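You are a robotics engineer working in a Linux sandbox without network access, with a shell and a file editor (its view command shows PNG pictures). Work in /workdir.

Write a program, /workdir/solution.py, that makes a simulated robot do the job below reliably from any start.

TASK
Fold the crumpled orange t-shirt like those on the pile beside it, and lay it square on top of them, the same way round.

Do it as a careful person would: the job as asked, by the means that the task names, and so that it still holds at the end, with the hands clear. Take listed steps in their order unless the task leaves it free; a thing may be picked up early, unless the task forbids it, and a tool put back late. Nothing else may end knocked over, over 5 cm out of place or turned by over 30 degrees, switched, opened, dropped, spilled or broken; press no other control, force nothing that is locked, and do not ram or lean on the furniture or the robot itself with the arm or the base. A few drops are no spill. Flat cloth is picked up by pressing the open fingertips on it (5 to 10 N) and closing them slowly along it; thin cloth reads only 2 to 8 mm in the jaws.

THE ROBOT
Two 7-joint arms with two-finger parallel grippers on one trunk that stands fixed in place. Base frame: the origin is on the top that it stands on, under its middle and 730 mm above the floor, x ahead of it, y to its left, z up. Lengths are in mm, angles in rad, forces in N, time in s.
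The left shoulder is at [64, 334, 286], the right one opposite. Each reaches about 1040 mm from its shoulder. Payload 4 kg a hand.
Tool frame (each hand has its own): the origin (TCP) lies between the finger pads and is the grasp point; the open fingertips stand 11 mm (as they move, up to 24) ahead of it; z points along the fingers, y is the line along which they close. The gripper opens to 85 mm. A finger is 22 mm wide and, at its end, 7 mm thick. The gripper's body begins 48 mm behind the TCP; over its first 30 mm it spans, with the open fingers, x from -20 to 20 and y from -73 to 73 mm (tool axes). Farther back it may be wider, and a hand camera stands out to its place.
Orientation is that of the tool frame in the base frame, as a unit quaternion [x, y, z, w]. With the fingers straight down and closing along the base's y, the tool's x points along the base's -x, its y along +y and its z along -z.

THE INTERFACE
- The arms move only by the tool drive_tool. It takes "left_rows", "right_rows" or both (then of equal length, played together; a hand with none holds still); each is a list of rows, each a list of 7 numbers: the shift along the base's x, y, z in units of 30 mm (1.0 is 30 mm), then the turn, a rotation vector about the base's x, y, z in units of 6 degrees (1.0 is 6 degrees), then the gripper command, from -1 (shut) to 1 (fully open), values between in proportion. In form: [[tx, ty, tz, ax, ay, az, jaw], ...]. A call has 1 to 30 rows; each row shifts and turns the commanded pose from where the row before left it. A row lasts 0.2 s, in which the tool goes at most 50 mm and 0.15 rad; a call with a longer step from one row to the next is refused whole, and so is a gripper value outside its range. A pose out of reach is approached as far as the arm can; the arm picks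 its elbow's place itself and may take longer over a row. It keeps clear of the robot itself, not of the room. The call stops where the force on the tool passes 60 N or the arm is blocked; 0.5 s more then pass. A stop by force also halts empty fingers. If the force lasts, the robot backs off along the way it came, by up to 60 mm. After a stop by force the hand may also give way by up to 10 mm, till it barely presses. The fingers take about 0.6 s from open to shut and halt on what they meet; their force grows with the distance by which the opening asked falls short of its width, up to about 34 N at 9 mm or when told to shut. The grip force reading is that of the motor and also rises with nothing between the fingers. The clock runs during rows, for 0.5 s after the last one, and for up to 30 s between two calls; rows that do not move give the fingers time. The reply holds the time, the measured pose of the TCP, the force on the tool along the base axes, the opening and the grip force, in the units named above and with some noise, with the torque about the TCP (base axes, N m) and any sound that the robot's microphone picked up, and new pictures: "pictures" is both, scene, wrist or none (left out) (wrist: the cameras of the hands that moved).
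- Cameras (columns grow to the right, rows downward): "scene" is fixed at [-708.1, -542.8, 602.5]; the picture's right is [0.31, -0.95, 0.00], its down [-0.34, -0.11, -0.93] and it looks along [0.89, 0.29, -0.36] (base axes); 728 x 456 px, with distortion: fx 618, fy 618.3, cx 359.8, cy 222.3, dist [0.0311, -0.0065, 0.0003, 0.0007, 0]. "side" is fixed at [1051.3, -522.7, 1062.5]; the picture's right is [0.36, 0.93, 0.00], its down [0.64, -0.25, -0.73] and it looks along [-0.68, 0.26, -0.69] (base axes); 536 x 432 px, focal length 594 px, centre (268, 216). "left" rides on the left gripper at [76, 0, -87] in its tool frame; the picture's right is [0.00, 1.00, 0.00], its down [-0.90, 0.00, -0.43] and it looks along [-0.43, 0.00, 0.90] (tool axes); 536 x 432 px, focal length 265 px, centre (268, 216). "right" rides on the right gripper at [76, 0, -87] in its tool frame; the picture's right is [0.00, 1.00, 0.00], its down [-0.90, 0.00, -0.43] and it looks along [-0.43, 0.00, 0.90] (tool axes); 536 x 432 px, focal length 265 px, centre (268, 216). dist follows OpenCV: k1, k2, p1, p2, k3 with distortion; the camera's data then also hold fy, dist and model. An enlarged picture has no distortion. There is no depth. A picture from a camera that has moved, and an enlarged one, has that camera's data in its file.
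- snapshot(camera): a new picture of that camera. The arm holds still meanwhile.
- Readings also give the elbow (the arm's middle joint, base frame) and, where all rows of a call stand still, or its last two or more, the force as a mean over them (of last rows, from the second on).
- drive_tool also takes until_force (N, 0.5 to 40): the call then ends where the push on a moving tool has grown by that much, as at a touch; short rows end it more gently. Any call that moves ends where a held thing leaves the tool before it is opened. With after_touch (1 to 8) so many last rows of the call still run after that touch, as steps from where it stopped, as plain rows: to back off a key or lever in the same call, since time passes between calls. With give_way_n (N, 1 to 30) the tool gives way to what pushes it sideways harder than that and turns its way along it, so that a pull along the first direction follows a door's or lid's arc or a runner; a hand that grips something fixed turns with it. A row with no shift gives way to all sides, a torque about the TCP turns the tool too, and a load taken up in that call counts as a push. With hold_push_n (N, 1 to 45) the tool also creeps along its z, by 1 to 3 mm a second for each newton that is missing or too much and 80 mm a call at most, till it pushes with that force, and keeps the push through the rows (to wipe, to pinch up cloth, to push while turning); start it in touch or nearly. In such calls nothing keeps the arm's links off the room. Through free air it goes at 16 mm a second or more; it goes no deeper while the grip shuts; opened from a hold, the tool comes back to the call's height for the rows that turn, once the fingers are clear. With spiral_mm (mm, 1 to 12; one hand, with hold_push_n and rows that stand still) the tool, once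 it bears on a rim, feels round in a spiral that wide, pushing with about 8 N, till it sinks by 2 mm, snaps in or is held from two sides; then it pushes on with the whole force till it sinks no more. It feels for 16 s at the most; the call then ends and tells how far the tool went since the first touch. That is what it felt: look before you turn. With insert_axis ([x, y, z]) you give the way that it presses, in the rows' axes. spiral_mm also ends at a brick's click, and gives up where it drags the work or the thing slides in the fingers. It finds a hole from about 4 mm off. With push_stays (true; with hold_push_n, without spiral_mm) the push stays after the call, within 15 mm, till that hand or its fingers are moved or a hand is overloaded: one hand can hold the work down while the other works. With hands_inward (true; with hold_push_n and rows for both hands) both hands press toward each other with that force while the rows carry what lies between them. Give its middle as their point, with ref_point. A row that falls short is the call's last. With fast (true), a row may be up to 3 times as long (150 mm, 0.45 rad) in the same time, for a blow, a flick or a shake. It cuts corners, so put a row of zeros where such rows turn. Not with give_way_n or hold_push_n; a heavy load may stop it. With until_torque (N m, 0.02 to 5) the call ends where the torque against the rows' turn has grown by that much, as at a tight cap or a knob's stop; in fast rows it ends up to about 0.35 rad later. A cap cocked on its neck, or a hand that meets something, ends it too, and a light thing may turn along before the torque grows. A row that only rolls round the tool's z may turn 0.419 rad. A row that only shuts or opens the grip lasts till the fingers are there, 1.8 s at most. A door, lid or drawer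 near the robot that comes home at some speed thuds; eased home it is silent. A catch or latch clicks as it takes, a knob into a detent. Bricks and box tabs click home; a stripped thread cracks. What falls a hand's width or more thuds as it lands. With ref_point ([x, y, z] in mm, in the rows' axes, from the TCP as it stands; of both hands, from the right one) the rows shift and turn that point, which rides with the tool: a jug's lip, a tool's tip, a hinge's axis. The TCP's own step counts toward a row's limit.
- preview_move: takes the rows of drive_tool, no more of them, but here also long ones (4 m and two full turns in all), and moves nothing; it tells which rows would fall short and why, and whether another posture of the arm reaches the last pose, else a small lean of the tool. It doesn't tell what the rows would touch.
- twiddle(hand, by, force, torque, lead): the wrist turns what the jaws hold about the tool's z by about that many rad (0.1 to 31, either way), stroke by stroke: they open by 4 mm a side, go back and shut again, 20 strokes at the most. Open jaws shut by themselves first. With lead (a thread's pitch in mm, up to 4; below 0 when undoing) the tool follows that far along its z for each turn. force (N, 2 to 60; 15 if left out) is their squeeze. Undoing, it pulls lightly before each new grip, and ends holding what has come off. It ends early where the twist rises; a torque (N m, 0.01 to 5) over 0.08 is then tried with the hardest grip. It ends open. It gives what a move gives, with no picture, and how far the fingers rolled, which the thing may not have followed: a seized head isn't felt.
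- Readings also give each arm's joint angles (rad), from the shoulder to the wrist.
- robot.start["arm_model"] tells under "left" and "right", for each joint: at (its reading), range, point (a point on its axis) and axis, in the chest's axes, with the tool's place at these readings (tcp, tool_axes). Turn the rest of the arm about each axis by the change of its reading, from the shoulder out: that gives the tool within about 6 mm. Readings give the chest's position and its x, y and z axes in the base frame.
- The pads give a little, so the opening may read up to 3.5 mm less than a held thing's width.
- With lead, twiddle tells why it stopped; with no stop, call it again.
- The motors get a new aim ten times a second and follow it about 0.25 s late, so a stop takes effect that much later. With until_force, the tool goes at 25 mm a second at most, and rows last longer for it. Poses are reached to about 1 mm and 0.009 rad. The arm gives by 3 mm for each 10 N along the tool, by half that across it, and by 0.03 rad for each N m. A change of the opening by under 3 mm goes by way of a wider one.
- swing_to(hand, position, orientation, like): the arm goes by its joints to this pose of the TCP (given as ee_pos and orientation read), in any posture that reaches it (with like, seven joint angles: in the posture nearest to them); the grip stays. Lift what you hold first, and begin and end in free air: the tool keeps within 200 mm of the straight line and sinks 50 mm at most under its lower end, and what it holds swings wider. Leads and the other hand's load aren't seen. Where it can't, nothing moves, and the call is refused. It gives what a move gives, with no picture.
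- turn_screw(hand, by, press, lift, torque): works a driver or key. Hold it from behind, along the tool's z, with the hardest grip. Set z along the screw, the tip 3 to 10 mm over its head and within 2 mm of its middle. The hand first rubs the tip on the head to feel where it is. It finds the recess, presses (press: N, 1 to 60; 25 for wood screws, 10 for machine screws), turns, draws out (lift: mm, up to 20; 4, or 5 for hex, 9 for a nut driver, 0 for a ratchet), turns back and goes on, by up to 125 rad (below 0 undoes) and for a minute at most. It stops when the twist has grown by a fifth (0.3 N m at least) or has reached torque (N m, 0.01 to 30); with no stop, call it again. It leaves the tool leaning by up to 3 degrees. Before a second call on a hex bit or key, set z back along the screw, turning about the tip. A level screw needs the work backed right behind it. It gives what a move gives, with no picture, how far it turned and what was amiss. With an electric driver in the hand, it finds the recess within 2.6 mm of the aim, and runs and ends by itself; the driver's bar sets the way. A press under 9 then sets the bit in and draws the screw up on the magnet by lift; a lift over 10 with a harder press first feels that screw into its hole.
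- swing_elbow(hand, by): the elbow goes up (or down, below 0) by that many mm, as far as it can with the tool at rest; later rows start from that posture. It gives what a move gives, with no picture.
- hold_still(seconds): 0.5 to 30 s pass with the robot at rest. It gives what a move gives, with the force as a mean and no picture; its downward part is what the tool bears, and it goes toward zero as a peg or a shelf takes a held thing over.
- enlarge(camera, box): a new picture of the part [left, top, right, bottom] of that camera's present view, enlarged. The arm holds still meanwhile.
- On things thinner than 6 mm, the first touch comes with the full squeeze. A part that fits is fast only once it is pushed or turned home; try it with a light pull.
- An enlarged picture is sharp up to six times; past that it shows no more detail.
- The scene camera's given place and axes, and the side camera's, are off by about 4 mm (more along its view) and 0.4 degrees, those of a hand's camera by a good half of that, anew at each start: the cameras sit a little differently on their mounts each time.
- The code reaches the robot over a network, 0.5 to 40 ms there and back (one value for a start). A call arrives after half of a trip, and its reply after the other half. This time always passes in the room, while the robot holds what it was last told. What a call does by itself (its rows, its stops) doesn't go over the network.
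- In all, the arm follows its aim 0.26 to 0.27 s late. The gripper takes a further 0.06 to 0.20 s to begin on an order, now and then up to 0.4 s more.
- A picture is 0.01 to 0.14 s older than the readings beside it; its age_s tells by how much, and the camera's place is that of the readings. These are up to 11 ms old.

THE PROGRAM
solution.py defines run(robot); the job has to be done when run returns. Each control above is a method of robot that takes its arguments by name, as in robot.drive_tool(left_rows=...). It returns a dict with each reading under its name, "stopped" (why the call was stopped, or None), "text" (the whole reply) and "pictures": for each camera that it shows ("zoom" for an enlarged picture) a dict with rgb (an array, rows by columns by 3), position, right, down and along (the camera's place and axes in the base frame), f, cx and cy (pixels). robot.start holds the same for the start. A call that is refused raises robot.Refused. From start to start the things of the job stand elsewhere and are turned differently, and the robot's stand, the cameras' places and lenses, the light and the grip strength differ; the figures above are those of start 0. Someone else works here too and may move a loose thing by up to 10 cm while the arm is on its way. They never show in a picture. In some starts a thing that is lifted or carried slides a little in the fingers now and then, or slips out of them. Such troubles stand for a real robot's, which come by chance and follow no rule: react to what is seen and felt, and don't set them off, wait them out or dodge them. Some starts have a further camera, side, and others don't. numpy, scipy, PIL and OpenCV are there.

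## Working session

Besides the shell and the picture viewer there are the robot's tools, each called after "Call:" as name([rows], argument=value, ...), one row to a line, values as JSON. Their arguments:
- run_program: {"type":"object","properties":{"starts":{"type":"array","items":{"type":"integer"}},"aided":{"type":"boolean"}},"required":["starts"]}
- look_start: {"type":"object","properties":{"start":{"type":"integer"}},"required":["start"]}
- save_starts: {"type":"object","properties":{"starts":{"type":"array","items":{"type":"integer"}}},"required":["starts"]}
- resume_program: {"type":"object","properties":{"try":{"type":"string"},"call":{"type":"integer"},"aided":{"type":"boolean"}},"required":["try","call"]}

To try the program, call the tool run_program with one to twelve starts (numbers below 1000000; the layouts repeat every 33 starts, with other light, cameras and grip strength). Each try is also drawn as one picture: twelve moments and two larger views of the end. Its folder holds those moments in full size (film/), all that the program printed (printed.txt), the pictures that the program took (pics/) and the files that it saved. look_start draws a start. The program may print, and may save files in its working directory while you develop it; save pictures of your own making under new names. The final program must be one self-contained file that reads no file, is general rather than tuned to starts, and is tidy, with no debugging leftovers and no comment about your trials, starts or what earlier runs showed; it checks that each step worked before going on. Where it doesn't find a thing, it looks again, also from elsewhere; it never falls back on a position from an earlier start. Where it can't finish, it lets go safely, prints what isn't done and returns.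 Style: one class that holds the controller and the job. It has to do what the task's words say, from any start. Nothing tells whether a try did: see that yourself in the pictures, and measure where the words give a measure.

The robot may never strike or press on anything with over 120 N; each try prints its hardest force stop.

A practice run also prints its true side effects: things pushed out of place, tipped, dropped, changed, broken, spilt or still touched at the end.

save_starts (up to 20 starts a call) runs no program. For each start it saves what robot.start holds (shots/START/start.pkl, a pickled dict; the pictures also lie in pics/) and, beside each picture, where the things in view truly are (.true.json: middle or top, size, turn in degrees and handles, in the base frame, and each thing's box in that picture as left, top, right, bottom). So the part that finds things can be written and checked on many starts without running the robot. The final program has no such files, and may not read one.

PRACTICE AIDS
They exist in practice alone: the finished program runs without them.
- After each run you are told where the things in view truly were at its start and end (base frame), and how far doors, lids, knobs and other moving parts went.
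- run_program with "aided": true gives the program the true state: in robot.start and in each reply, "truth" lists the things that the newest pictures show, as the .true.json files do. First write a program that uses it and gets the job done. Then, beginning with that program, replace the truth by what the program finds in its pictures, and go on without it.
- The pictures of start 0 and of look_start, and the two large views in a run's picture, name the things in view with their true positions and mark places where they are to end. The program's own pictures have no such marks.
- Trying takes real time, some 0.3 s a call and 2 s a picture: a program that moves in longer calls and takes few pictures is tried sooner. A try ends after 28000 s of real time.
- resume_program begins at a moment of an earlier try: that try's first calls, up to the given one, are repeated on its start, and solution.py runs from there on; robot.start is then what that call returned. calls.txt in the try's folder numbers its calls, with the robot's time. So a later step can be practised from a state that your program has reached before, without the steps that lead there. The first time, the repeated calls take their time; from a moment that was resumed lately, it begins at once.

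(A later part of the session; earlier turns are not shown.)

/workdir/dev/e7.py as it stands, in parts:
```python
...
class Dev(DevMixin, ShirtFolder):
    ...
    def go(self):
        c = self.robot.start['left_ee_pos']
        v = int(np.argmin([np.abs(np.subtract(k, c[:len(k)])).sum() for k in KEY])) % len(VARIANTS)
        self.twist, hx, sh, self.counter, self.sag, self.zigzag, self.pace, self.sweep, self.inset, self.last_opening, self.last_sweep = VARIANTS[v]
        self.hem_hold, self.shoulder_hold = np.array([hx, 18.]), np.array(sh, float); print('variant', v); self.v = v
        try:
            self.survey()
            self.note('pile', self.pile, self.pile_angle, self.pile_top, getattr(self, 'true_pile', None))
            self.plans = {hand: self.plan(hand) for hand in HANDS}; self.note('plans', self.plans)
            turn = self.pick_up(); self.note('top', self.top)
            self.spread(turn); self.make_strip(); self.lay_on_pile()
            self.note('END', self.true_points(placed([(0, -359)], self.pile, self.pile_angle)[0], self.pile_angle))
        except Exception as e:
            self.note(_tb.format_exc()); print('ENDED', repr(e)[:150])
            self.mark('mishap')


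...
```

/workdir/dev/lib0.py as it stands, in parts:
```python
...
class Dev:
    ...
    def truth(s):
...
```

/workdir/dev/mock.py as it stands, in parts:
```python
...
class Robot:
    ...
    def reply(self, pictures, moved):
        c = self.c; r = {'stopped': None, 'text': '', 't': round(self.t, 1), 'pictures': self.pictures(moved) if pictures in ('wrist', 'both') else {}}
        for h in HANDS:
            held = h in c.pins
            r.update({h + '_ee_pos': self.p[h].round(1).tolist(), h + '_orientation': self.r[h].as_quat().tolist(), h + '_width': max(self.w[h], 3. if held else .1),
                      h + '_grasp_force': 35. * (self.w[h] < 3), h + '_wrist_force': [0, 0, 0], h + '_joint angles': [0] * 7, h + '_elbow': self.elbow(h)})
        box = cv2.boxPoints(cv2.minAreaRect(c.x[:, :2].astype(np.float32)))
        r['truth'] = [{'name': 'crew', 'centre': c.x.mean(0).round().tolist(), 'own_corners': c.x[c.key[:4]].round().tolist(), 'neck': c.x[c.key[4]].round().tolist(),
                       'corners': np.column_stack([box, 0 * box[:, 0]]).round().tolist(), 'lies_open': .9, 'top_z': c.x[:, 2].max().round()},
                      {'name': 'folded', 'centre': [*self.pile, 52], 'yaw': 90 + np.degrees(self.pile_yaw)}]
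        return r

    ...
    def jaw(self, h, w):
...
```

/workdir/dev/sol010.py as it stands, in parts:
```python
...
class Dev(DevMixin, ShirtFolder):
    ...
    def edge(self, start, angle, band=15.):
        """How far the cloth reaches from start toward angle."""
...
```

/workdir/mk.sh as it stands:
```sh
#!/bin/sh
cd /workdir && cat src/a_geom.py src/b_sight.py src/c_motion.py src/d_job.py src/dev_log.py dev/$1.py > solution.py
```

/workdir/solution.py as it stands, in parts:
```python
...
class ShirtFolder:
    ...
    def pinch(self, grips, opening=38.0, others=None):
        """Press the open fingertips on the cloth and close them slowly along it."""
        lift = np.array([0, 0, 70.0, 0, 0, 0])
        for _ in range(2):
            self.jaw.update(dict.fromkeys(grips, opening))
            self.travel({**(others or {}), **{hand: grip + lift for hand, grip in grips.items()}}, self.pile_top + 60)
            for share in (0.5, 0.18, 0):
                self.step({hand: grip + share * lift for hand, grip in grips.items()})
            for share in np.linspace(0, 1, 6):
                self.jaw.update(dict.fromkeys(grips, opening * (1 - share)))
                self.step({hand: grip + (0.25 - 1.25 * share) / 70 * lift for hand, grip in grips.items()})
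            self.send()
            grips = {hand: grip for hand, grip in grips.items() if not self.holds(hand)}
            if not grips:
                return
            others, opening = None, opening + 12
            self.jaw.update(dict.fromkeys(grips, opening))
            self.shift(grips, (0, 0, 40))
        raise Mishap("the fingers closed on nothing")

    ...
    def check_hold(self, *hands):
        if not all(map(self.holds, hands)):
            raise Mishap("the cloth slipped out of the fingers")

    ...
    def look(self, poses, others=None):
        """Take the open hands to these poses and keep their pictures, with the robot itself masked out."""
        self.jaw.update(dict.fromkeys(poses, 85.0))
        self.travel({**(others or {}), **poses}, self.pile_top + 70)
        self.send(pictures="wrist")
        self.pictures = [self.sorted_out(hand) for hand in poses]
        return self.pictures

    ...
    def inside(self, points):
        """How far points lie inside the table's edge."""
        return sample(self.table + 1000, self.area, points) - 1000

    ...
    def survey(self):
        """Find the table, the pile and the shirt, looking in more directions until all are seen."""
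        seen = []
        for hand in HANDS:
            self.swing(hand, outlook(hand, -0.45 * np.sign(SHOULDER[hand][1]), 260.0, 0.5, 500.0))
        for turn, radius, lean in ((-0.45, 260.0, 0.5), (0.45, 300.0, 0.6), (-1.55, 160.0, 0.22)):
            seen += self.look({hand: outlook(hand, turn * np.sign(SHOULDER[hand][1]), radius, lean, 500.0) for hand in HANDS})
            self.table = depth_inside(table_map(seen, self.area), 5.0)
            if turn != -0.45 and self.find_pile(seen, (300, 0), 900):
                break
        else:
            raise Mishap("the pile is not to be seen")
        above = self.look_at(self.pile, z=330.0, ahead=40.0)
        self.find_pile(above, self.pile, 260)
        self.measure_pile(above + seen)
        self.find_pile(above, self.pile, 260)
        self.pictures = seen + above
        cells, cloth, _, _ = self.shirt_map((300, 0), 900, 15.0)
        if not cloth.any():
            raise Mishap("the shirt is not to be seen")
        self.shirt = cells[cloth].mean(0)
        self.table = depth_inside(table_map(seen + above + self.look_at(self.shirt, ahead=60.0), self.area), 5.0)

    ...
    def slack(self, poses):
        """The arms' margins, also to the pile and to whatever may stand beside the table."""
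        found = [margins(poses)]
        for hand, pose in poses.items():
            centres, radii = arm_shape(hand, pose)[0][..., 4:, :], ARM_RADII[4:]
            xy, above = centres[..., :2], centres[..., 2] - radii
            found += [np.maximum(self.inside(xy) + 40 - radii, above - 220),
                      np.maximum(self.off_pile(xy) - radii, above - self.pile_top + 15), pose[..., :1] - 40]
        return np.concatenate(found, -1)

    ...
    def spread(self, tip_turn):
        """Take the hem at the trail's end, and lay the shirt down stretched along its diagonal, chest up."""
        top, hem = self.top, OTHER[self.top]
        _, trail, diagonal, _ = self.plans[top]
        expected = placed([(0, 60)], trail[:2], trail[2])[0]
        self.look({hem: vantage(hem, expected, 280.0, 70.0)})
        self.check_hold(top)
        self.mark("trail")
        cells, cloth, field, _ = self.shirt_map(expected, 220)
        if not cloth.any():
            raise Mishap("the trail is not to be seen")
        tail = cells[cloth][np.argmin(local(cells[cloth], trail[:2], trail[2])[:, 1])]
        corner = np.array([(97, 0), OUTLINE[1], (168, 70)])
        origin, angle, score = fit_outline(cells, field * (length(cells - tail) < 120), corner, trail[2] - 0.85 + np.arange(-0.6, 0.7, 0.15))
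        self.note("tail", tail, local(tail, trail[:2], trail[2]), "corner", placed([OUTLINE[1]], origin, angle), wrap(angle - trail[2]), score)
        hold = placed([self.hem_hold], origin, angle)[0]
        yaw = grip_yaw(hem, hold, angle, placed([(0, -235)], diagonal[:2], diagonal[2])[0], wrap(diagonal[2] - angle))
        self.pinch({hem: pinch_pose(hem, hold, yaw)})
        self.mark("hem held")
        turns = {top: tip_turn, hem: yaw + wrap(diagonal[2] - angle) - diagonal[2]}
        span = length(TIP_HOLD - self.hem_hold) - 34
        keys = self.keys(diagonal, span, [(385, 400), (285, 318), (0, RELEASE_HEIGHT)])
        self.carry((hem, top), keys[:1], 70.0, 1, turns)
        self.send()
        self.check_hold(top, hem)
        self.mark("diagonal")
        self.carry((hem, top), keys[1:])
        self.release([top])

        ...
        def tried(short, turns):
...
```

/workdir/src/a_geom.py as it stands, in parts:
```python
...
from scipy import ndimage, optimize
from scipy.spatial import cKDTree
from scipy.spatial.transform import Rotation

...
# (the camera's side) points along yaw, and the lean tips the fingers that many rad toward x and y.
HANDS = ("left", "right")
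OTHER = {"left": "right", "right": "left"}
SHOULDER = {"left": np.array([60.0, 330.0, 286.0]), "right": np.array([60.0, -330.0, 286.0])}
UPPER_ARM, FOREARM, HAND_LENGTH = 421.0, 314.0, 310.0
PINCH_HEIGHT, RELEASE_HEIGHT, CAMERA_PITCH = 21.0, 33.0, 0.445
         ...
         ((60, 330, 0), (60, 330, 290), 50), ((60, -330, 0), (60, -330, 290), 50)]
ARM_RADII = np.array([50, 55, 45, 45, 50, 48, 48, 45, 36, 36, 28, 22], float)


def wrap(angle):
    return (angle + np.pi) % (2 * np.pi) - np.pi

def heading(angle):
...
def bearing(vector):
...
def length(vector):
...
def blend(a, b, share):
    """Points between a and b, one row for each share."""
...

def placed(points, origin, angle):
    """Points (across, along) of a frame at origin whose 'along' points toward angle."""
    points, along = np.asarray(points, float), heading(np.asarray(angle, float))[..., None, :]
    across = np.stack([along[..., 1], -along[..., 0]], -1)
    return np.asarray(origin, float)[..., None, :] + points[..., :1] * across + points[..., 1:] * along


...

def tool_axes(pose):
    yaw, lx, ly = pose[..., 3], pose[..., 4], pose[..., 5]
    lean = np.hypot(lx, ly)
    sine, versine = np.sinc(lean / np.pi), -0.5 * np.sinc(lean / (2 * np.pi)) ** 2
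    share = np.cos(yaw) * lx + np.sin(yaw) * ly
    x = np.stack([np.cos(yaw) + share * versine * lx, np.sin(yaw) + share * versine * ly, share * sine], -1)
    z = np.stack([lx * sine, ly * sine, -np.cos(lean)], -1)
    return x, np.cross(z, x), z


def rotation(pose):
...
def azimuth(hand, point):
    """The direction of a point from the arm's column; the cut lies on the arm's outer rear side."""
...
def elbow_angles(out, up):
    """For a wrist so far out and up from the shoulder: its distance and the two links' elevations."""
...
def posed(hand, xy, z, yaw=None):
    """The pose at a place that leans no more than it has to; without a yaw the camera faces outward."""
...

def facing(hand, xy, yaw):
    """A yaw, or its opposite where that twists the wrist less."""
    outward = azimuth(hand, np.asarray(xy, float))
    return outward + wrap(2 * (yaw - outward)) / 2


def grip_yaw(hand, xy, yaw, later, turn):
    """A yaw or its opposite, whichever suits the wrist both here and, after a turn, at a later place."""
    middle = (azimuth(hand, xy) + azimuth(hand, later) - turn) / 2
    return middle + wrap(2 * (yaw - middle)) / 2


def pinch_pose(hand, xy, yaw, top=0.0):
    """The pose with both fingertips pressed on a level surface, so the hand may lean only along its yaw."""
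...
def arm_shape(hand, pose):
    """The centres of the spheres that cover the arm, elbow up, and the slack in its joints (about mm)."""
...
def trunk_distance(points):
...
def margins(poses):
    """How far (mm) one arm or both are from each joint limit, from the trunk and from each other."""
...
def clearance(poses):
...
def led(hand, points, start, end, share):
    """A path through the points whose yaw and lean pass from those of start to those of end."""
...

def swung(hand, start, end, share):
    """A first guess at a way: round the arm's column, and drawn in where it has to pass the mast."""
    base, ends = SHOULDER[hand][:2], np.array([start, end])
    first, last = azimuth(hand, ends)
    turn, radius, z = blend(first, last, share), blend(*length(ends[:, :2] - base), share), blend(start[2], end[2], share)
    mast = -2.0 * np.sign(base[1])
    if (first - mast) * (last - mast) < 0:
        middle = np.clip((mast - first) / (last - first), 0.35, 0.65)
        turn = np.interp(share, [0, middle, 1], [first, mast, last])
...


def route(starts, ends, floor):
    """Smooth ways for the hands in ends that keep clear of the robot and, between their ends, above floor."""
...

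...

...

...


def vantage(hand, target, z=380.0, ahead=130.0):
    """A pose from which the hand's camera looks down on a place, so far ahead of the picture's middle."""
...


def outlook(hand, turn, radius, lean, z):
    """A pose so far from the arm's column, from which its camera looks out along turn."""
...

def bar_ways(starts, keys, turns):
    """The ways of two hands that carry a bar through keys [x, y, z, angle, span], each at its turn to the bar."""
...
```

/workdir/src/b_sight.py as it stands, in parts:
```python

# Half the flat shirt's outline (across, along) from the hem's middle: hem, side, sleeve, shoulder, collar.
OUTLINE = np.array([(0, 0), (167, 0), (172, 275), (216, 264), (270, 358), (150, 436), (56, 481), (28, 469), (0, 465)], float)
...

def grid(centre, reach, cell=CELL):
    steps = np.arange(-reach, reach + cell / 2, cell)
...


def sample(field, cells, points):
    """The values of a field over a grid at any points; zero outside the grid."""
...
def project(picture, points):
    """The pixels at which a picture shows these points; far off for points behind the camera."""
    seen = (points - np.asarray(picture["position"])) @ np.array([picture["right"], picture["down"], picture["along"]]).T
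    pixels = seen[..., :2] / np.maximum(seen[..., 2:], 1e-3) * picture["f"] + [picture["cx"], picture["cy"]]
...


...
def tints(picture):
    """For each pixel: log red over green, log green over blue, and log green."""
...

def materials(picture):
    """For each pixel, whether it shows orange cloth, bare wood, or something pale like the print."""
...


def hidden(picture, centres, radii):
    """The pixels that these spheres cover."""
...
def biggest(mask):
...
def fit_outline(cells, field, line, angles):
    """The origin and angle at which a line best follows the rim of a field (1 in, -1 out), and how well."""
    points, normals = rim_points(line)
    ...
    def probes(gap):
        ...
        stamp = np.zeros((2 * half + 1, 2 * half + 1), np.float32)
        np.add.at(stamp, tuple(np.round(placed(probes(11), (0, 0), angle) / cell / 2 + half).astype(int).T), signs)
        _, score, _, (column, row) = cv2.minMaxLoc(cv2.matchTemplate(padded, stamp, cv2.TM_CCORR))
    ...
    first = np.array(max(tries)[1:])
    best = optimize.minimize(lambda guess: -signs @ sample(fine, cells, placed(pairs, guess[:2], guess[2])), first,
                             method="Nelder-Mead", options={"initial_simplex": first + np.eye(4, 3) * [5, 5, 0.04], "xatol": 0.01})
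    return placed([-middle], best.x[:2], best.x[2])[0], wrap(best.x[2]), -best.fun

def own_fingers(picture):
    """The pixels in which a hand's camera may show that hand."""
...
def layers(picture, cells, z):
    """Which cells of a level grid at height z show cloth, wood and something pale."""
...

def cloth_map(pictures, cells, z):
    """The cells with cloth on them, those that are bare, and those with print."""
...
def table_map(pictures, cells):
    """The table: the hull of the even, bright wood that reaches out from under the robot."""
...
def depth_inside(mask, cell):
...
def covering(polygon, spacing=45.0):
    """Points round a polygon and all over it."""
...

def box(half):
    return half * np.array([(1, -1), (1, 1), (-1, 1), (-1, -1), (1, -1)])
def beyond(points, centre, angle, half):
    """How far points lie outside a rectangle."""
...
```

```bash
cd /workdir && python3 - <<'EOF'
import re
s=open('src/a_geom.py').read()
a=s.index('def placed('); b=s.index('def tool_axes(')
s=s[:a]+'''def placed(points, frame):
    """Points (across, along) of a frame [x, y, angle], whose 'along' points toward its angle."""
    points, frame = np.asarray(points, float), np.asarray(frame, float)[..., None, :]
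    return frame[..., :2] + points[..., :1] * heading(frame[..., 2] - np.pi / 2) + points[..., 1:] * heading(frame[..., 2])


def local(points, frame):
    """The inverse of placed, for one frame."""
    return (np.asarray(points, float) - frame[:2]) @ heading(frame[2] - np.array([np.pi / 2, 0])).T


def lack(margin, wanted):
    """A cost that grows with what the margins lack."""
    return (np.maximum(wanted - margin, 0) ** 2 + 10 * np.maximum(wanted - 30 - margin, 0) ** 2).sum(-1)


'''+s[b:]
a=s.index('def facing('); b=s.index('def grip_yaw(')
s=s[:a]+'''def facing(hand, xy, yaw, limit=np.pi / 2):
    """A yaw, or its opposite where it would twist the wrist beyond the limit."""
    outward = azimuth(hand, np.asarray(xy, float))
    twist = wrap(yaw - outward)
    return outward + twist - np.pi * np.sign(twist) * (np.abs(twist) > limit)


'''+s[b:]
a=s.index('def route('); b=s.index('def vantage(')
s=s[:a]+'''def eased(ways, modes, harm, orders):
    """Bend the hands' ways by smooth waves of these orders, in each of the modes, so that they come to least harm."""
    lines = np.array(list(ways.values()))
    waves = np.sin(np.pi * np.outer(orders, np.linspace(0, 1, lines.shape[1]))) / np.maximum(orders, 1)[:, None]
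    stiffness, nudges = np.tile(1 + 0.1 * orders ** 2, len(modes)), np.concatenate([0 * modes[:1], modes])

    def bent(bends):
        return lines + ((bends.reshape(len(modes), -1) @ waves)[:, None, :, None] * modes).sum(0)

    def cost(bends):
        harms = 10 * harm(dict(zip(ways, np.moveaxis(bent(bends) + nudges, 1, 0))))
        return harms[0].sum() + stiffness @ bends ** 2, ((harms[1:] - harms[0]) @ waves.T).ravel() + 2 * stiffness * bends

    best = optimize.minimize(cost, 0 * stiffness, jac=True, method="L-BFGS-B", options={"maxfun": 45, "ftol": 2e-3})
    return dict(zip(ways, bent(best.x)))


def cleared(starts, ways, floor=0.0):
    """The ways, bent so as to keep clear of the robot and, between their ends, above floor; and their least margin."""
    def harm(tried):
        total = lack(margins({**starts, **tried}), 30)
        for hand, way in ways.items():
            climb = np.linspace(0, 2500, len(way))
            lowest = np.minimum(floor, np.minimum(way[0, 2] + climb, way[-1, 2] + climb[::-1]))
            total += 2 * np.maximum(lowest - tried[hand][..., 2], 0) ** 2
        return total

    ways = eased(ways, np.eye(6 * len(ways)).reshape(-1, len(ways), 1, 6) * NUDGE, harm, np.arange(1, 8))
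    return ways, clearance({**starts, **ways}).min()


def route(starts, ends, floor):
    return cleared(starts, {hand: swung(hand, starts[hand], end) for hand, end in ends.items()}, floor)


'''+s[b:]
s=s.replace('''def swung(hand, start, end, share):
    """A first guess at a way: round the arm's column, and drawn in where it has to pass the mast."""
    base, ends = SHOULDER[hand][:2], np.array([start, end])''','''def swung(hand, start, end):
    """A first guess at a way: round the arm's column, and drawn in where it has to pass the mast."""
    base, ends, share = SHOULDER[hand][:2], np.array([start, end]), np.linspace(0, 1, 31)''')
s=s.replace('''ARM_RADII = np.array([50, 55, 45, 45, 50, 48, 48, 45, 36, 36, 28, 22], float)
''','''ARM_RADII = np.array([50, 55, 45, 45, 50, 48, 48, 45, 36, 36, 28, 22], float)
NUDGE = np.array([1, 1, 1, 1 / 150, 1 / 250, 1 / 250])
# The way of two hands that carry the cloth has so many steps to its site, and so many in each leg there.
TRANSIT, LEG = 24, 10
''')
s=s.replace('''HANDS = ("left", "right")
''','''HANDS = ("left", "right")
ORDERS = (HANDS, HANDS[::-1])
''')
s=s.replace('from scipy.spatial import cKDTree\n','')
a=s.index('def bar_ways(')
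s=s[:a]+'''def bar_keys(frame, holds, steps, sag):
    """Keys [x, y, z, angle, span] for a bar between two holds that is moved (to its right, up) by each step."""
    first, second = placed(holds, frame)
    angle = bearing(second - first)
    return [[*(first + second) / 2 + aside * heading(angle - np.pi / 2), z, angle, length(second - first) - sag]
            for aside, z in steps]


def bar_ways(starts, transit, keys, turns=None):
    """The ways of two hands that carry a bar through the keys of the transit and then the others.

    Each hand keeps its turn to the bar, or takes the one given on the way to the first key.
    """
    first, second = starts.values()
    keys = np.array([[*(first + second)[:3] / 2, bearing(second - first), length((second - first)[:2])], *transit, *keys])
    keys[:, 3] = np.unwrap(keys[::-1, 3])[::-1]
    marks = np.interp(np.arange(TRANSIT + 1 + LEG * (len(keys) - len(transit) - 1)),
                      [0, TRANSIT, TRANSIT + 10 * LEG], [0, len(transit), len(transit) + 10])
    bar = np.column_stack([np.interp(marks, np.arange(len(keys)), part) for part in keys.T])
    share, ways = np.minimum(marks, 1), {}
    for (hand, start), side in zip(starts.items(), (-0.5, 0.5)):
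        points = bar[:, :3] + side * np.column_stack([bar[:, 4:] * heading(bar[:, 3]), (1 - share) * (second - first)[2]])
        ways[hand] = led(hand, points, start, posed(hand, points[-1, :2], points[-1, 2]), share)
        turn = start[3] - bar[0, 3]
        ways[hand][:, 3] = bar[:, 3] + blend(turn, turns[hand] if turns else turn, share)
    return ways
'''
open('src/a_geom.py','w').write(s)

s=open('src/b_sight.py').read()
a=s.index('# Half the flat'); b=s.index('def grid(')
s=s[:a]+'''# Places on the flat shirt are (across, along), along toward the collar, from the middle of the folded packet.
PACKET = np.array([107.0, 122.0])
HEM, SLEEVE_TIP, WORDS = np.array([167.0, -367.0]), np.array([270.0, -9.0]), np.array([0.0, -79.0])
MIRROR = np.array([-1.0, 1.0])
SHOULDERS = np.array([(225, 20), (150, 69), (56, 114), (28, 102), (0, 98), (-28, 102), (-56, 114), (-150, 69), (-225, 20)], float)
CHEST = np.vstack([[(170, -PACKET[1]), SLEEVE_TIP], SHOULDERS[1:-1], [SLEEVE_TIP * MIRROR, (-170, -PACKET[1])]])
# The pairs of holds: a corner of the hem and the far sleeve's tip; both shoulders; both ends of a side's fold.
DIAGONAL_HOLDS = np.array([(140.0, -345.0), (-256.0, -16.0)])
SHOULDER_HOLDS = np.array([(110.0, 71.0), (-110.0, 71.0)])
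SIDE_HOLDS = np.array([(106.0, -108.0), (106.0, 75.0)])
DIAGONAL_STEPS = [(372.0, 400.0), (0.0, RELEASE_HEIGHT)]
TRAIL_START, TRAIL_END, TRAIL_TWIST = (0.0, 0.0, 615.0), (0.0, 370.0, 310.0), 2.35
CELL = 2.5


def zigzag(hanging, width, level=0.0):
    """Steps that lay so much hanging cloth to and fro, so that it ends folded under at that width from the holds."""
    return [(hanging - 2 * width - 14, level + hanging + 34), (-width - 35, level + width + 24), (-14, level + RELEASE_HEIGHT)]


def halving_steps():
    return zigzag(SHOULDER_HOLDS[0, 1] - HEM[1], SHOULDER_HOLDS[0, 1] + PACKET[1])


def side_steps(level):
    return zigzag(SIDE_HOLDS[0, 0] + SLEEVE_TIP[0], SIDE_HOLDS[0, 0] + PACKET[0], level)


def side_holds(side, holds=None):
    return (SIDE_HOLDS if holds is None else holds)[::side] * (side, 1)


def moments(hands, holds, steps):
    """For each step, where each hand is in the shirt's frame (across, along, z) and its turn, facing from the other."""
    angle = bearing(holds[1] - holds[0])
    return [{hand: (*hold + aside * heading(angle - np.pi / 2), z, angle + turn)
             for hand, hold, turn in zip(hands, holds, (np.pi / 2, -np.pi / 2))} for aside, z in steps]


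'''+s[b:]
s=s.replace('"""The origin and angle at which a line best follows','"""The frame in which a line best follows')
s=s.replace("placed(probes(11), (0, 0), angle)","placed(probes(11), (0, 0, angle))")
s=s.replace("placed(pairs, guess[:2], guess[2])","placed(pairs, guess)")
s=s.replace("return placed([-middle], best.x[:2], best.x[2])[0], wrap(best.x[2]), -best.fun",'''return np.array([*placed([-middle], best.x)[0], wrap(best.x[2])]), -best.fun


def find_print(cells, printed):
    """The shirt's frame by its print, a ring round a dot above a line of words, and how well that shows."""
    radius = length(grid((0, 0), 40))
    rings = ((radius < 11) | (np.abs(radius - 27) < 5)).astype(np.float32)
    rings -= rings.mean()
    match = cv2.filter2D(printed.astype(np.float32), -1, rings) / (rings * rings).sum()
    emblem = cells[match >= 0.9 * match.max()].mean(0)
    words = cells[printed & (np.abs(length(cells - emblem) - 72) < 32)]
    if len(words) < 30:
        return np.array([*emblem, 0]), 0.0
    along = np.linalg.svd(words - words.mean(0), full_matrices=False)[2][1]
    angle = bearing(along * np.sign(along @ (emblem - words.mean(0))))
    return np.array([*placed([-WORDS], (*words.mean(0), angle))[0], angle]), match.max()


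def crossing(eyes, points):
    """Where the lines from the eyes through the points come closest."""
    rays = (points - eyes) / length(points - eyes)[:, None]
    across = np.eye(3) - rays[:, :, None] * rays[:, None]
    return np.linalg.solve(across.sum(0), (across @ eyes[..., None]).sum(0))[:, 0]


def extent(points, across):
    """The least and the greatest 'along' of the points in a narrow band."""
    along = points[np.abs(points[:, 0] - across) < 8, 1]
    return along.min(initial=0), along.max(initial=0)


def tip_hold(points, tip, inset):
    """A place just inside a tip of the cloth, and the direction in which that tip points."""
    outward = bearing(heading(bearing(tip - points.mean(0))) + heading(bearing(tip - points[length(points - tip) < 45].mean(0))))
    return tip - inset * heading(outward), outward''')
a=s.index('def box(')
s=s[:a]+'''def beyond(points, frame, half):
    """How far points lie outside a rectangle."""
    excess = np.abs(local(points, frame)) - half
    return length(np.maximum(excess, 0)) + np.minimum(excess.max(-1), 0)
'''
open('src/b_sight.py','w').write(s)
EOF
cat > src/c_motion.py <<'EOF'


class ShirtFolder:
    """Each step raises a RuntimeError where it does not go as planned; the job then goes on from a new look."""

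    def __init__(self, robot):
        self.robot, self.reply = robot, dict(robot.start)
        self.pose = {hand: self.measured(hand) for hand in HANDS}
        self.jaw = {hand: float(np.clip(self.reply[hand + "_width"], 0, 85)) for hand in HANDS}
        self.rows = {hand: [] for hand in HANDS}
        self.area, self.table = grid((300, 0), 900, 5.0), None
        self.pile, self.pile_top = None, 60.0
        self.shirt, self.corner, self.known = None, None, None
        self.pictures, self.openings, self.halvings = [], {}, {}

    # ---- moving ----

    def call(self, name, **arguments):
        reply = getattr(self.robot, name)(**arguments)
        self.reply.update(reply)
        return reply

    def measured(self, hand):
        point = np.array(self.reply[hand + "_ee_pos"], float)
        turn = Rotation.from_quat(self.reply[hand + "_orientation"])
        z = turn.apply([0, 0, 1])
        lean = np.arccos(np.clip(-z[2], -1, 1)) * heading(bearing(z))
        x = (Rotation.from_rotvec([-lean[1], lean[0], 0]) * turn).apply([1, 0, 0])
        outward = azimuth(hand, point - HAND_LENGTH * z)
        return np.array([*point, outward + wrap(bearing(x) - outward), *lean])

    def queue(self, ways, pace=48.0, ramp=1):
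        """Add rows that follow the ways at up to pace mm a row, easing in and out over ramp rows."""
        turn = 0.14 if pace < 50 else 0.25
        effort = 1e-6
        for hand, way in ways.items():
            outward = azimuth(hand, way[:, :3] - HAND_LENGTH * tool_axes(way)[2])
            way[1:, 3] = np.clip(way[:, 3], outward - 2.9, outward + 2.9)[1:]
            turns = rotation(way)
            effort = np.maximum.reduce([effort + np.zeros(len(way) - 1), length(np.diff(way[:, :3], axis=0)) / pace,
                                        (turns[1:] * turns[:-1].inv()).magnitude() / turn, np.abs(np.diff(outward)) / 0.25])
        spent = np.concatenate([[0], np.cumsum(effort)])
        for count in itertools.count(1):
            rank = np.arange(1, count + 1)
            speeds = np.minimum(1, np.minimum(rank, rank[::-1]) / (ramp + 1))
            if speeds.sum() >= spent[-1]:
                break
        for mark in np.cumsum(speeds) * spent[-1] / speeds.sum():
            self.step({hand: np.array([np.interp(mark, spent, part) for part in way.T]) for hand, way in ways.items()})

    def step(self, poses=None):
        """Add one row that ends at these poses; the other hands stand still."""
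        for hand in HANDS:
            before, after = self.pose[hand], (poses or {}).get(hand, self.pose[hand])
            turn = (rotation(after) * rotation(before).inv()).as_rotvec(degrees=True)
            self.rows[hand].append([*map(float, (after - before)[:3] / 30), *map(float, turn / 6), self.jaw[hand] / 42.5 - 1])
            self.pose[hand] = after

    def send(self, **options):
        """Play the queued rows, and make sure that the hands got there."""
        rows, self.rows = self.rows, {hand: [] for hand in HANDS}
        for first in range(0, len(rows["left"]), 30):
            batch = {hand + "_rows": rows[hand][first:first + 30] for hand in HANDS}
            steps = np.concatenate(list(batch.values()))
            fast = length(steps[:, :3]).max() > 1.65 or length(steps[:, 3:6]).max() > 1.42
            last = first + 30 >= len(rows["left"])
            reply = self.call("drive_tool", **batch, **(options if last else {}), **({"fast": True} if fast else {}))
            if reply["stopped"]:
                raise RuntimeError(reply["stopped"])
        if max(length(self.measured(hand)[:3] - self.pose[hand][:3]) for hand in HANDS) > 25:
            raise RuntimeError("an arm fell short of its aim")

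    def travel(self, goals, pace=90.0, ramp=1):
        """Queue a way round the robot's own parts; where both hands cannot go at once, they take turns."""
        floor = self.pile_top + 70
        ways, spare = route(self.pose, goals, floor)
        plans = [(spare, [ways])]
        if spare < 0 and len(goals) == 2:
            for first, second in itertools.permutations(goals):
                one, spare_one = route(self.pose, {first: goals[first]}, floor)
                two, spare_two = route({**self.pose, first: goals[first]}, {second: goals[second]}, floor)
                plans.append((min(spare_one, spare_two), [one, two]))
        spare, legs = max(plans, key=lambda plan: plan[0])
        if spare < min(-20, clearance(self.pose) - 10):
            raise RuntimeError("there is no free way for the arms")
        for ways in legs:
            self.queue(ways, pace, ramp)

    def shift(self, hands, offset, pace=48.0):
        self.queue({hand: np.array([self.pose[hand], self.pose[hand] + [*offset, 0, 0, 0]]) for hand in hands}, pace, 0)

    def follow(self, hand, points, yaw, pace=48.0, ramp=1):
        """Queue a way along points, on which the hand turns to this yaw."""
        points = np.vstack([self.pose[hand][:3], points])
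        points = ndimage.zoom(points, (24 / len(points), 1), order=1)
        way = led(hand, points, self.pose[hand], posed(hand, points[-1, :2], points[-1, 2], yaw), np.linspace(0, 1, len(points)))
        self.queue(cleared(self.pose, {hand: way})[0], pace, ramp)

    def swing(self, hand, pose):
        """Go by the joints to a pose, and arrive with the elbow up; where that is refused, stay."""
        wrist, side = pose[:3] - HAND_LENGTH * tool_axes(pose)[2], -np.sign(SHOULDER[hand][1])
        _, upper, fore = elbow_angles(length(wrist[:2] - SHOULDER[hand][:2]), wrist[2] - SHOULDER[hand][2])
        turn = azimuth(hand, wrist)
        like = [side * turn, np.pi / 2 - upper, 0, upper - fore, 0, fore + np.pi / 2 - length(pose[4:]), side * (pose[3] - turn)]
        try:
            self.call("swing_to", hand=hand, position=pose[:3].tolist(), orientation=rotation(pose).as_quat().tolist(),
                      like=[float(angle) for angle in like])
        except self.robot.Refused:
            return
        self.pose[hand] = self.measured(hand)

    @staticmethod
    def aside(hand):
        return outlook(hand, 0.25 * np.sign(SHOULDER[hand][1]), 460.0, 0.1, 400.0)

EOF
cat > src/d_job.py <<'EOF'
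    # ---- gripping ----

    def pinch(self, grips, opening=38.0, others=None):
        """Make sure from above that the cloth is still there, press the open fingertips on it and close them slowly."""
        lift = np.array([0, 0, 70.0, 0, 0, 0])
        self.look({hand: grip + lift for hand, grip in grips.items()}, others)
        self.check_unmoved(grips)
        for _ in range(2):
            self.jaw.update(dict.fromkeys(grips, opening))
            for share in (0.85, 0.5, 0.18, 0):
                self.step({hand: grip + share * lift for hand, grip in grips.items()})
            for share in np.linspace(0, 1, 6):
                self.jaw.update(dict.fromkeys(grips, opening * (1 - share)))
                self.step({hand: grip + (0.25 - 1.25 * share) / 70 * lift for hand, grip in grips.items()})
            self.send()
            grips = {hand: grip for hand, grip in grips.items() if not self.holds(hand)}
            if not grips:
                return
            opening += 12
            self.jaw.update(dict.fromkeys(grips, opening))
            self.shift(grips, (0, 0, 40))
        raise RuntimeError("the fingers closed on nothing")

    def holds(self, hand):
        return self.jaw[hand] == 0 and self.reply[hand + "_width"] > 1.2

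    def check_hold(self, *hands):
        if not all(map(self.holds, hands)):
            raise RuntimeError("the cloth slipped out of the fingers")

    def release(self, hands, opening=24.0):
        self.step()
        self.jaw.update(dict.fromkeys(hands, opening))
        self.step()
        self.step()
        self.shift(hands, (0, 0, 60), 31.0)

    def drape(self, ways, pace):
        """Carry the cloth to its site, lay it down leg by leg and let it go."""
        self.queue({hand: way[:TRANSIT + 1] for hand, way in ways.items()}, 65.0, 2)
        self.send()
        self.check_hold(*ways)
        for first in range(TRANSIT, len(ways["left"]) - 1, LEG):
            self.queue({hand: way[first:first + LEG + 1] for hand, way in ways.items()}, pace)
        self.release(HANDS)
        self.send()

    # ---- looking ----

    def look(self, poses, others=None):
        """Take the open hands to these poses and keep their pictures, with the robot itself masked out."""
        self.jaw.update(dict.fromkeys(poses, 85.0))
        self.travel({**(others or {}), **poses})
        self.send(pictures="wrist")
        self.pictures = [self.sorted_out(hand) for hand in poses]
        for hand in HANDS:
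            if self.jaw[hand] and self.pose[hand][2] > 250 and abs(self.reply[hand + "_joint angles"][2]) > 0.6:
                self.swing(hand, self.pose[hand])
        return self.pictures

    def sorted_out(self, hand):
        picture = dict(self.reply["pictures"][hand])
        other = arm_shape(OTHER[hand], self.pose[OTHER[hand]])[0]
        robot = own_fingers(picture) | hidden(picture, other, ARM_RADII + 5)
        return {**picture, "materials": materials(picture) * ~robot[..., None], "light": tints(picture)[..., 2].copy()}

    def look_at(self, point, **view):
        hand = min(HANDS, key=lambda hand: abs(length(point - SHOULDER[hand][:2]) - 400))
        return self.look({hand: vantage(hand, point, **view)}, {OTHER[hand]: self.aside(OTHER[hand])})

    def inside(self, points):
        """How far points lie inside the table's edge."""
        return sample(self.table + 1000, self.area, points) - 1000

    def off_pile(self, points):
        return beyond(points, self.pile, PACKET)

    def shirt_map(self, centre, reach, z=6.0):
        """Cells round a place at height z, the shirt on them, a field (1 on it, -1 off it, 0 unknown) and its print."""
        cells = grid(centre, reach)
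        cloth, bare, printed = cloth_map(self.pictures, cells, z)
        if z < self.pile_top:
            for picture, height in itertools.product(self.pictures, np.linspace(z, self.pile_top, 3)):
                eye = np.asarray(picture["position"])
                cloth &= self.off_pile(cells + (eye[:2] - cells) * (height - z) / (eye[2] - z)) > 14
        cloth = biggest(cloth & (self.inside(cells) > -60))
        self.known = cells, cloth * 1.0 - bare, z
        return cells, cloth, cloth * 1.0 - bare, printed & cloth

    def check_unmoved(self, grips):
        cells, field, z = self.known
        for grip in grips.values():
            near = length(cells - grip[:2]) < 60
            orange, wood, _ = np.any([layers(picture, cells[near][None], z) for picture in self.pictures], 0)[:, 0]
            agreement = (orange * 1.0 - wood) * field[near]
            if (agreement < 0).sum() > 0.3 * max((agreement != 0).sum(), 300):
                raise RuntimeError("the shirt has been moved")

    def see_pile(self, place):
        """Look at the print on the pile from two sides, which tells its frame and its height. Tell whether it is there."""
        sightings = []
        for side in (-80, 80):
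            hand = min(HANDS, key=lambda hand: abs(length(place - SHOULDER[hand][:2]) - 400))
            picture, = self.look_at(place + side * heading(azimuth(hand, place) + np.pi / 2), z=330.0, ahead=60.0)
            cells = grid(place, 260)
            cloth, _, printed = cloth_map([picture], cells, self.pile_top)
            frame, match = find_print(cells, printed)
            off = beyond(cells, frame, PACKET)
            if match < 0.25 or cloth[off < -10].mean() < 0.8 or cloth[np.abs(off - 45) < 15].mean() > 0.5:
                return False
            sightings.append((picture["position"], [*placed([WORDS], frame)[0], self.pile_top]))
        *words, self.pile_top = crossing(*np.swapaxes(sightings, 0, 1))
        self.pile = np.array([*placed([-WORDS], (*words, frame[2]))[0], frame[2]])
        return True

    def survey(self):
        """Find the table, the pile and the shirt, looking in more directions until all are seen."""
        seen, cells = [], grid((300, 0), 900, 5.0)
        for hand in HANDS:
            self.swing(hand, outlook(hand, -0.45 * np.sign(SHOULDER[hand][1]), 260.0, 0.5, 500.0))
        for turn, radius, lean in ((-0.45, 260.0, 0.5), (0.45, 300.0, 0.6), (1.2, 240.0, 0.3), (-1.55, 160.0, 0.22)):
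            seen += self.look({hand: outlook(hand, turn * np.sign(SHOULDER[hand][1]), radius, lean, 500.0) for hand in HANDS})
            self.table = depth_inside(table_map(seen, self.area), 5.0)
            cloth, _, printed = cloth_map(seen, cells, 30.0)
            labels, count = ndimage.label(ndimage.binary_opening(cloth & (self.inside(cells) > -150), iterations=5))
            heaps = sorted((labels == label for label in range(1, count + 1)), key=lambda heap: -heap.sum())[:3]
            heaps = [heap for heap in heaps if heap.sum() > 500]
            if len(heaps) > 1 and turn != -0.45:
                break
        for heap in sorted(heaps, key=lambda heap: -(printed & heap).sum()):
            if self.see_pile(cells[heap].mean(0)):
                break
        else:
            raise RuntimeError("the pile is not to be seen")
        self.pictures = seen = seen + self.pictures
        cells, cloth, _, _ = self.shirt_map((300, 0), 900, 15.0)
        if cloth.sum() < 1500:
            raise RuntimeError("the shirt is not to be seen")
        self.shirt = cells[cloth].mean(0)
        self.table = depth_inside(table_map(seen + self.look_at(self.shirt, ahead=60.0), self.area), 5.0)
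        self.plan()

    # ---- planning ----

    def slack(self, poses):
        """The arms' margins, also to the pile and to whatever may stand beside the table."""
        found = [margins(poses)]
        for hand, pose in poses.items():
            centres, radii = arm_shape(hand, pose)[0][..., 4:, :], ARM_RADII[4:]
            xy, above = centres[..., :2], centres[..., 2] - radii
            found += [np.maximum(self.inside(xy) + 40 - radii, above - 220),
                      np.maximum(self.off_pile(xy) - radii, above - self.pile_top + 15)]
        return np.concatenate(found, -1)

    def strain(self, frames, moment):
        """What it costs the arms to be at these (across, along, z, turn) of each frame; a z of 0 stands for a pinch."""
        poses, costs = {}, 0
        for hand, (across, along, z, turn) in moment.items():
            xy = placed([(across, along)], frames)[:, 0]
            yaw = facing(hand, xy, frames[:, 2] + turn, 2.6)
            poses[hand] = posed(hand, xy, z, yaw) if z else pinch_pose(hand, xy, yaw)
            costs += (1500 if z else 6000) * length(poses[hand][:, 4:]) ** 2 + lack(xy[:, :1], 80)
            costs += lack(length(xy - SHOULDER[hand][:2])[:, None], 230) / 4
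        return costs + lack(self.slack(poses), 40)

    def site(self, cloth, overhang, stages, near):
        """The cost and the best frame for a step with these moments, if possible near another frame.

        cloth: the points that the shirt covers, each of which may pass the table's edge by its overhang.
        """
        free = np.minimum(self.off_pile(self.area), trunk_distance(np.dstack([self.area, np.full(self.table.shape, 50)])))

        def best_of(frames):
            points = placed(cloth, frames)
            costs = (lack(self.inside(points) + overhang, 0) + lack(sample(free, self.area, points), 25)) * 20 / len(cloth)
            costs += 400 * wrap(frames[:, 2] - near[2]) ** 2 + 0.004 * length(frames[:, :2] - near[:2]) ** 2
            for moment, count in zip(stages, itertools.chain((4000, 1500), itertools.repeat(700))):
                keep = np.argsort(costs)[:count]
                frames, costs = frames[keep], costs[keep] + self.strain(frames[keep], moment)
            return costs.min(), frames[np.argmin(costs)]

        origins = self.area[::7, ::7][(self.table[::7, ::7] > -10) & (self.area[::7, ::7, 0] > 40) & (length(self.area[::7, ::7]) < 750)]
        cost, frame = best_of(np.array([(*xy, angle) for xy in origins for angle in np.arange(-np.pi, np.pi, 0.2)]))
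        for step in (12.0, 4.0):
            cost, frame = best_of(frame + np.array(list(itertools.product(range(-3, 4), repeat=3))) * step * [1, 1, 0.005])
        return cost, frame

    def plan(self):
        """Choose where on the table each step takes place, from the last one back to the first."""
        def last_cost(option):
            return sum(self.strain(self.pile[None], moment)[0] for moment in moments(*option, side_steps(self.pile_top)))

        lasts = sorted(itertools.product(ORDERS, map(side_holds, (1, -1))), key=last_cost)[:2]
        cloth = covering(CHEST)
        overhang = 0.5 * np.maximum(np.abs(cloth[:, 0]) - 150, 0) - 25
        for hands in ORDERS:
            sites = [self.site(cloth, overhang, moments(*last, [(0, 0)]) + moments(hands, SHOULDER_HOLDS, halving_steps()[::-1]), self.pile)
                     for last in lasts]
            self.halvings[hands] = min(((cost + last_cost(last), frame) for (cost, frame), last in zip(sites, lasts)), key=lambda site: site[0])

        cloth = covering(np.vstack([HEM, CHEST[1:-1], (-172, -92)]))
        overhang = np.minimum(40, np.min([length(cloth - hold) for hold in SHOULDER_HOLDS], 0) - 70)
        trail = covering(np.array([(0, -10), (70, 50), (80, 300), (0, 380), (-80, 300), (-70, 50)], float))
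        hands = min(ORDERS, key=lambda hands: self.halvings[hands][0])
        for hem, top in ORDERS:
            stages = moments(hands, SHOULDER_HOLDS, [(0, 0)]) + moments((hem, top), DIAGONAL_HOLDS, DIAGONAL_STEPS[::-1])
            cost, diagonal = self.site(cloth, overhang, stages, self.halvings[hands][1])
            ends = placed(DIAGONAL_HOLDS, diagonal)
            stages = [{hem: (-25, 50, 0, 0), top: (*TRAIL_END, 0)}, {hem: (25, 50, 0, 0)}, {top: (*TRAIL_START, 0)}]
            more, frame = self.site(trail, 0.15 * trail[:, 1] - 40, stages, np.array([*ends[0], bearing(ends[1] - ends[0])]))
            self.openings[top] = cost + more, frame, diagonal

    def smoothed(self, ways):
        """The cost and the ways of a carry, with the hands' lean and the course of the transit eased."""
        steps = np.arange(len(ways["left"]))
        leans = np.eye(12).reshape(12, 2, 1, 6)[[4, 5, 10, 11]] * NUDGE * np.ones((len(steps), 1))
        shifts = np.eye(2, 6)[:, None, None] * np.sin(np.pi * np.minimum(steps / TRANSIT, 1))[:, None] * np.ones((2, 1, 1))
        ways = eased(ways, np.concatenate([leans, shifts]), lambda tried: lack(self.slack(tried), 30), np.arange(0.5, 6))
        return self.carry_cost(ways), ways

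    def carry_cost(self, ways):
        return lack(self.slack(ways), 30).mean() + sum(500 * (way[:, 4:] ** 2).mean() for way in ways.values())

    # ---- the job ----

    def trail_yaw(self, top):
        """The yaw with which a hand lays the trail; it is undone by TRAIL_TWIST on the way to the diagonal."""
        _, trail, diagonal = self.openings[top]
        hem, tip = placed(DIAGONAL_HOLDS, diagonal)
        return grip_yaw(top, trail[:2], trail[2] + TRAIL_TWIST, tip, wrap(bearing(tip - hem) - trail[2]) - TRAIL_TWIST)

    def pick_up(self, points, level):
        """Take the shirt by a corner that is known, or else by the tip that sticks out most."""
        self.shirt = points.mean(0)
        away = length(points - self.shirt)
        if self.corner is not None:
            away -= 3 * np.maximum(length(points - self.corner) - 60, 0)
        hold, outward = tip_hold(points, points[np.argmax(away)], 16.0)

        def grip(hand):
            yaw = outward + self.trail_yaw(hand) - self.openings[hand][1][2] - TRAIL_TWIST
            return pinch_pose(hand, hold, azimuth(hand, hold) + np.clip(wrap(yaw - azimuth(hand, hold)), -2.75, 2.75), level)

        top = min(HANDS, key=lambda hand: self.openings[hand][0] + 10 * lack(self.slack({hand: grip(hand)}), 25) + 6000 * length(grip(hand)[4:]) ** 2)
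        self.corner = None
        self.pinch({top: grip(top)}, 40.0, {OTHER[top]: self.aside(OTHER[top])})

    def spread(self, top):
        """Let the shirt hang from one hand, trail it, take its lowest corner too and lay it down stretched between both."""
        hem, (_, trail, diagonal), yaw = OTHER[top], self.openings[top], self.trail_yaw(top)
        if self.pose[hem][2] < 300 or not self.jaw[hem]:
            self.release([hem], 40.0)
            self.travel({hem: self.aside(hem)})
        here, (start, end) = self.pose[top][:3], placed([TRAIL_START[:2], TRAIL_END[:2]], trail)
        centre = self.shirt if here[2] < 150 else here[:2]
        self.follow(top, [[*blend(here[:2], centre, 0.6), max(220, here[2])], [*blend(centre, start, 0.4), max(480, here[2])],
                          [*start, TRAIL_START[2]]], yaw, 80.0, 2)
        self.shirt = start
        self.send()
        self.check_hold(top)
        self.step()
        self.follow(top, [[*end, TRAIL_END[2]]], yaw)
        self.look({hem: vantage(hem, placed([(0, 60)], trail)[0], 280.0, 70.0)})
        self.check_hold(top)

        cells, cloth, _, _ = self.shirt_map(placed([(0, 100)], trail)[0], 260)
        if cloth.sum() < 300:
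            self.release([top], 40.0)
            raise RuntimeError("the trail is not to be seen")
        points = cells[cloth]
        along = local(points, trail)[:, 1]
        hold, outward = tip_hold(points[along < along.min() + 150], points[np.argmin(along)], 32.0)
        keys = bar_keys(diagonal, DIAGONAL_HOLDS, DIAGONAL_STEPS, 34 + 0.85 * max(along.min() - 45, 0))
        angle, ends = keys[0][3], placed(DIAGONAL_HOLDS, diagonal)
        turn = wrap(angle - outward - np.pi)
        hem_yaw = grip_yaw(hem, hold, outward, ends[0], turn)
        self.pinch({hem: pinch_pose(hem, hold, hem_yaw)})
        turns = {hem: hem_yaw + turn - angle, top: yaw - TRAIL_TWIST + wrap(angle - trail[2]) - angle}
        self.shirt, self.corner = diagonal[:2], ends[0]
        self.drape(self.smoothed(bar_ways({hem: self.pose[hem], top: self.pose[top]}, keys[:1], keys[1:], turns))[1], 48.0)

    def refold(self, options, steps, level, opening):
        """Pinch two holds, lift the shirt by them and lay it down by the steps.

        options: the hands, the two places where they pinch, which holds of the shirt those are, and the frame to lay it in.
        """
        tries = []
        for (hands, places, holds, frame), flips in itertools.product(options, itertools.product((0, np.pi), repeat=2)):
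            keys, angle = bar_keys(frame, holds, steps, SAG), bearing(places[1] - places[0])
            grips = {hand: pinch_pose(hand, place, facing(hand, place, angle + flip + GRIP_TURN, np.pi), level)
                     for hand, place, flip in zip(hands, places, flips)}
            rise = [*blend(places.mean(0), self.shirt, 0.6), keys[0][2] - 20, angle, keys[0][4]]
            tries.append((bar_ways(grips, [rise, keys[0]], keys[1:]), grips, frame))
        tries = sorted(tries, key=lambda tried: self.carry_cost(tried[0]))[:3]
        (_, ways), grips, frame = min(((self.smoothed(ways), *rest) for ways, *rest in tries), key=lambda tried: tried[0][0])
        self.pinch(grips, opening)
        self.shirt, self.corner = frame[:2], None
        self.drape(ways, PACE)

    def halve(self, frame, chest_up, level):
        """Lift the shirt by its shoulders and lay it to and fro, so that its lower half ends under its chest."""
        places = placed(SHOULDER_HOLDS if chest_up else SHOULDER_HOLDS[::-1], frame)
        best = min(cost for cost, _ in self.halvings.values())
        options = [(hands, places, SHOULDER_HOLDS, site) for hands, (cost, site) in self.halvings.items()]
        self.refold(options, halving_steps(), level, SHOULDER_OPENING)

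    def lay_on_pile(self, frame, points, level):
        """Lift the halved shirt by one side's fold and lay it to and fro on the pile, so that both sides end underneath."""
        fold, collar = np.mean([extent(points, across) for across in (-60, 60)], 0)
        goal = np.array([*placed([(0, -(fold + collar) / 2)], self.pile)[0], self.pile[2]])
        options = []
        for hands, side in itertools.product(ORDERS, (1, -1)):
            holds = side_holds(side, SIDE_HOLDS + [(0, extent(points, side * 90)[0] + PACKET[1]), (0, 0)])
            options.append((hands, placed(holds, frame), holds, goal))
        self.refold(options, side_steps(self.pile_top), level, SIDE_OPENING)

    def advance(self):
        """See how the shirt lies and take the step that comes next. Tell whether the job is done."""
        for hand in sorted(filter(self.holds, HANDS), key=lambda hand: self.openings[hand][0]):
            self.spread(hand)
            return False
        if not self.openings:
            self.survey()
        else:
            self.look_at(self.shirt, **({"z": 330.0, "ahead": 60.0} if self.off_pile(self.shirt) < 0 else {}))
        level = self.pile_top + 8 if self.off_pile(self.shirt) < 0 else 0.0
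        cells, cloth, field, printed = self.shirt_map(self.shirt, 380, level + 6)
        if cloth.sum() < 1500:
            self.openings = {}
            raise RuntimeError("the shirt is not where it was")
        self.shirt = cells[cloth].mean(0)
        frame, match = find_print(cells, printed)
        points = local(cells[cloth], frame)
        if match > 0.25 and all(abs(extent(points, across)[0] + PACKET[1]) < FOLD_TOLERANCE for across in (-75, 0, 75)):
            if level and self.off_pile(cells[cloth]).max() < 30 and abs(wrap(frame[2] - self.pile[2])) < 0.15:
                return True
            self.lay_on_pile(frame, points, level)
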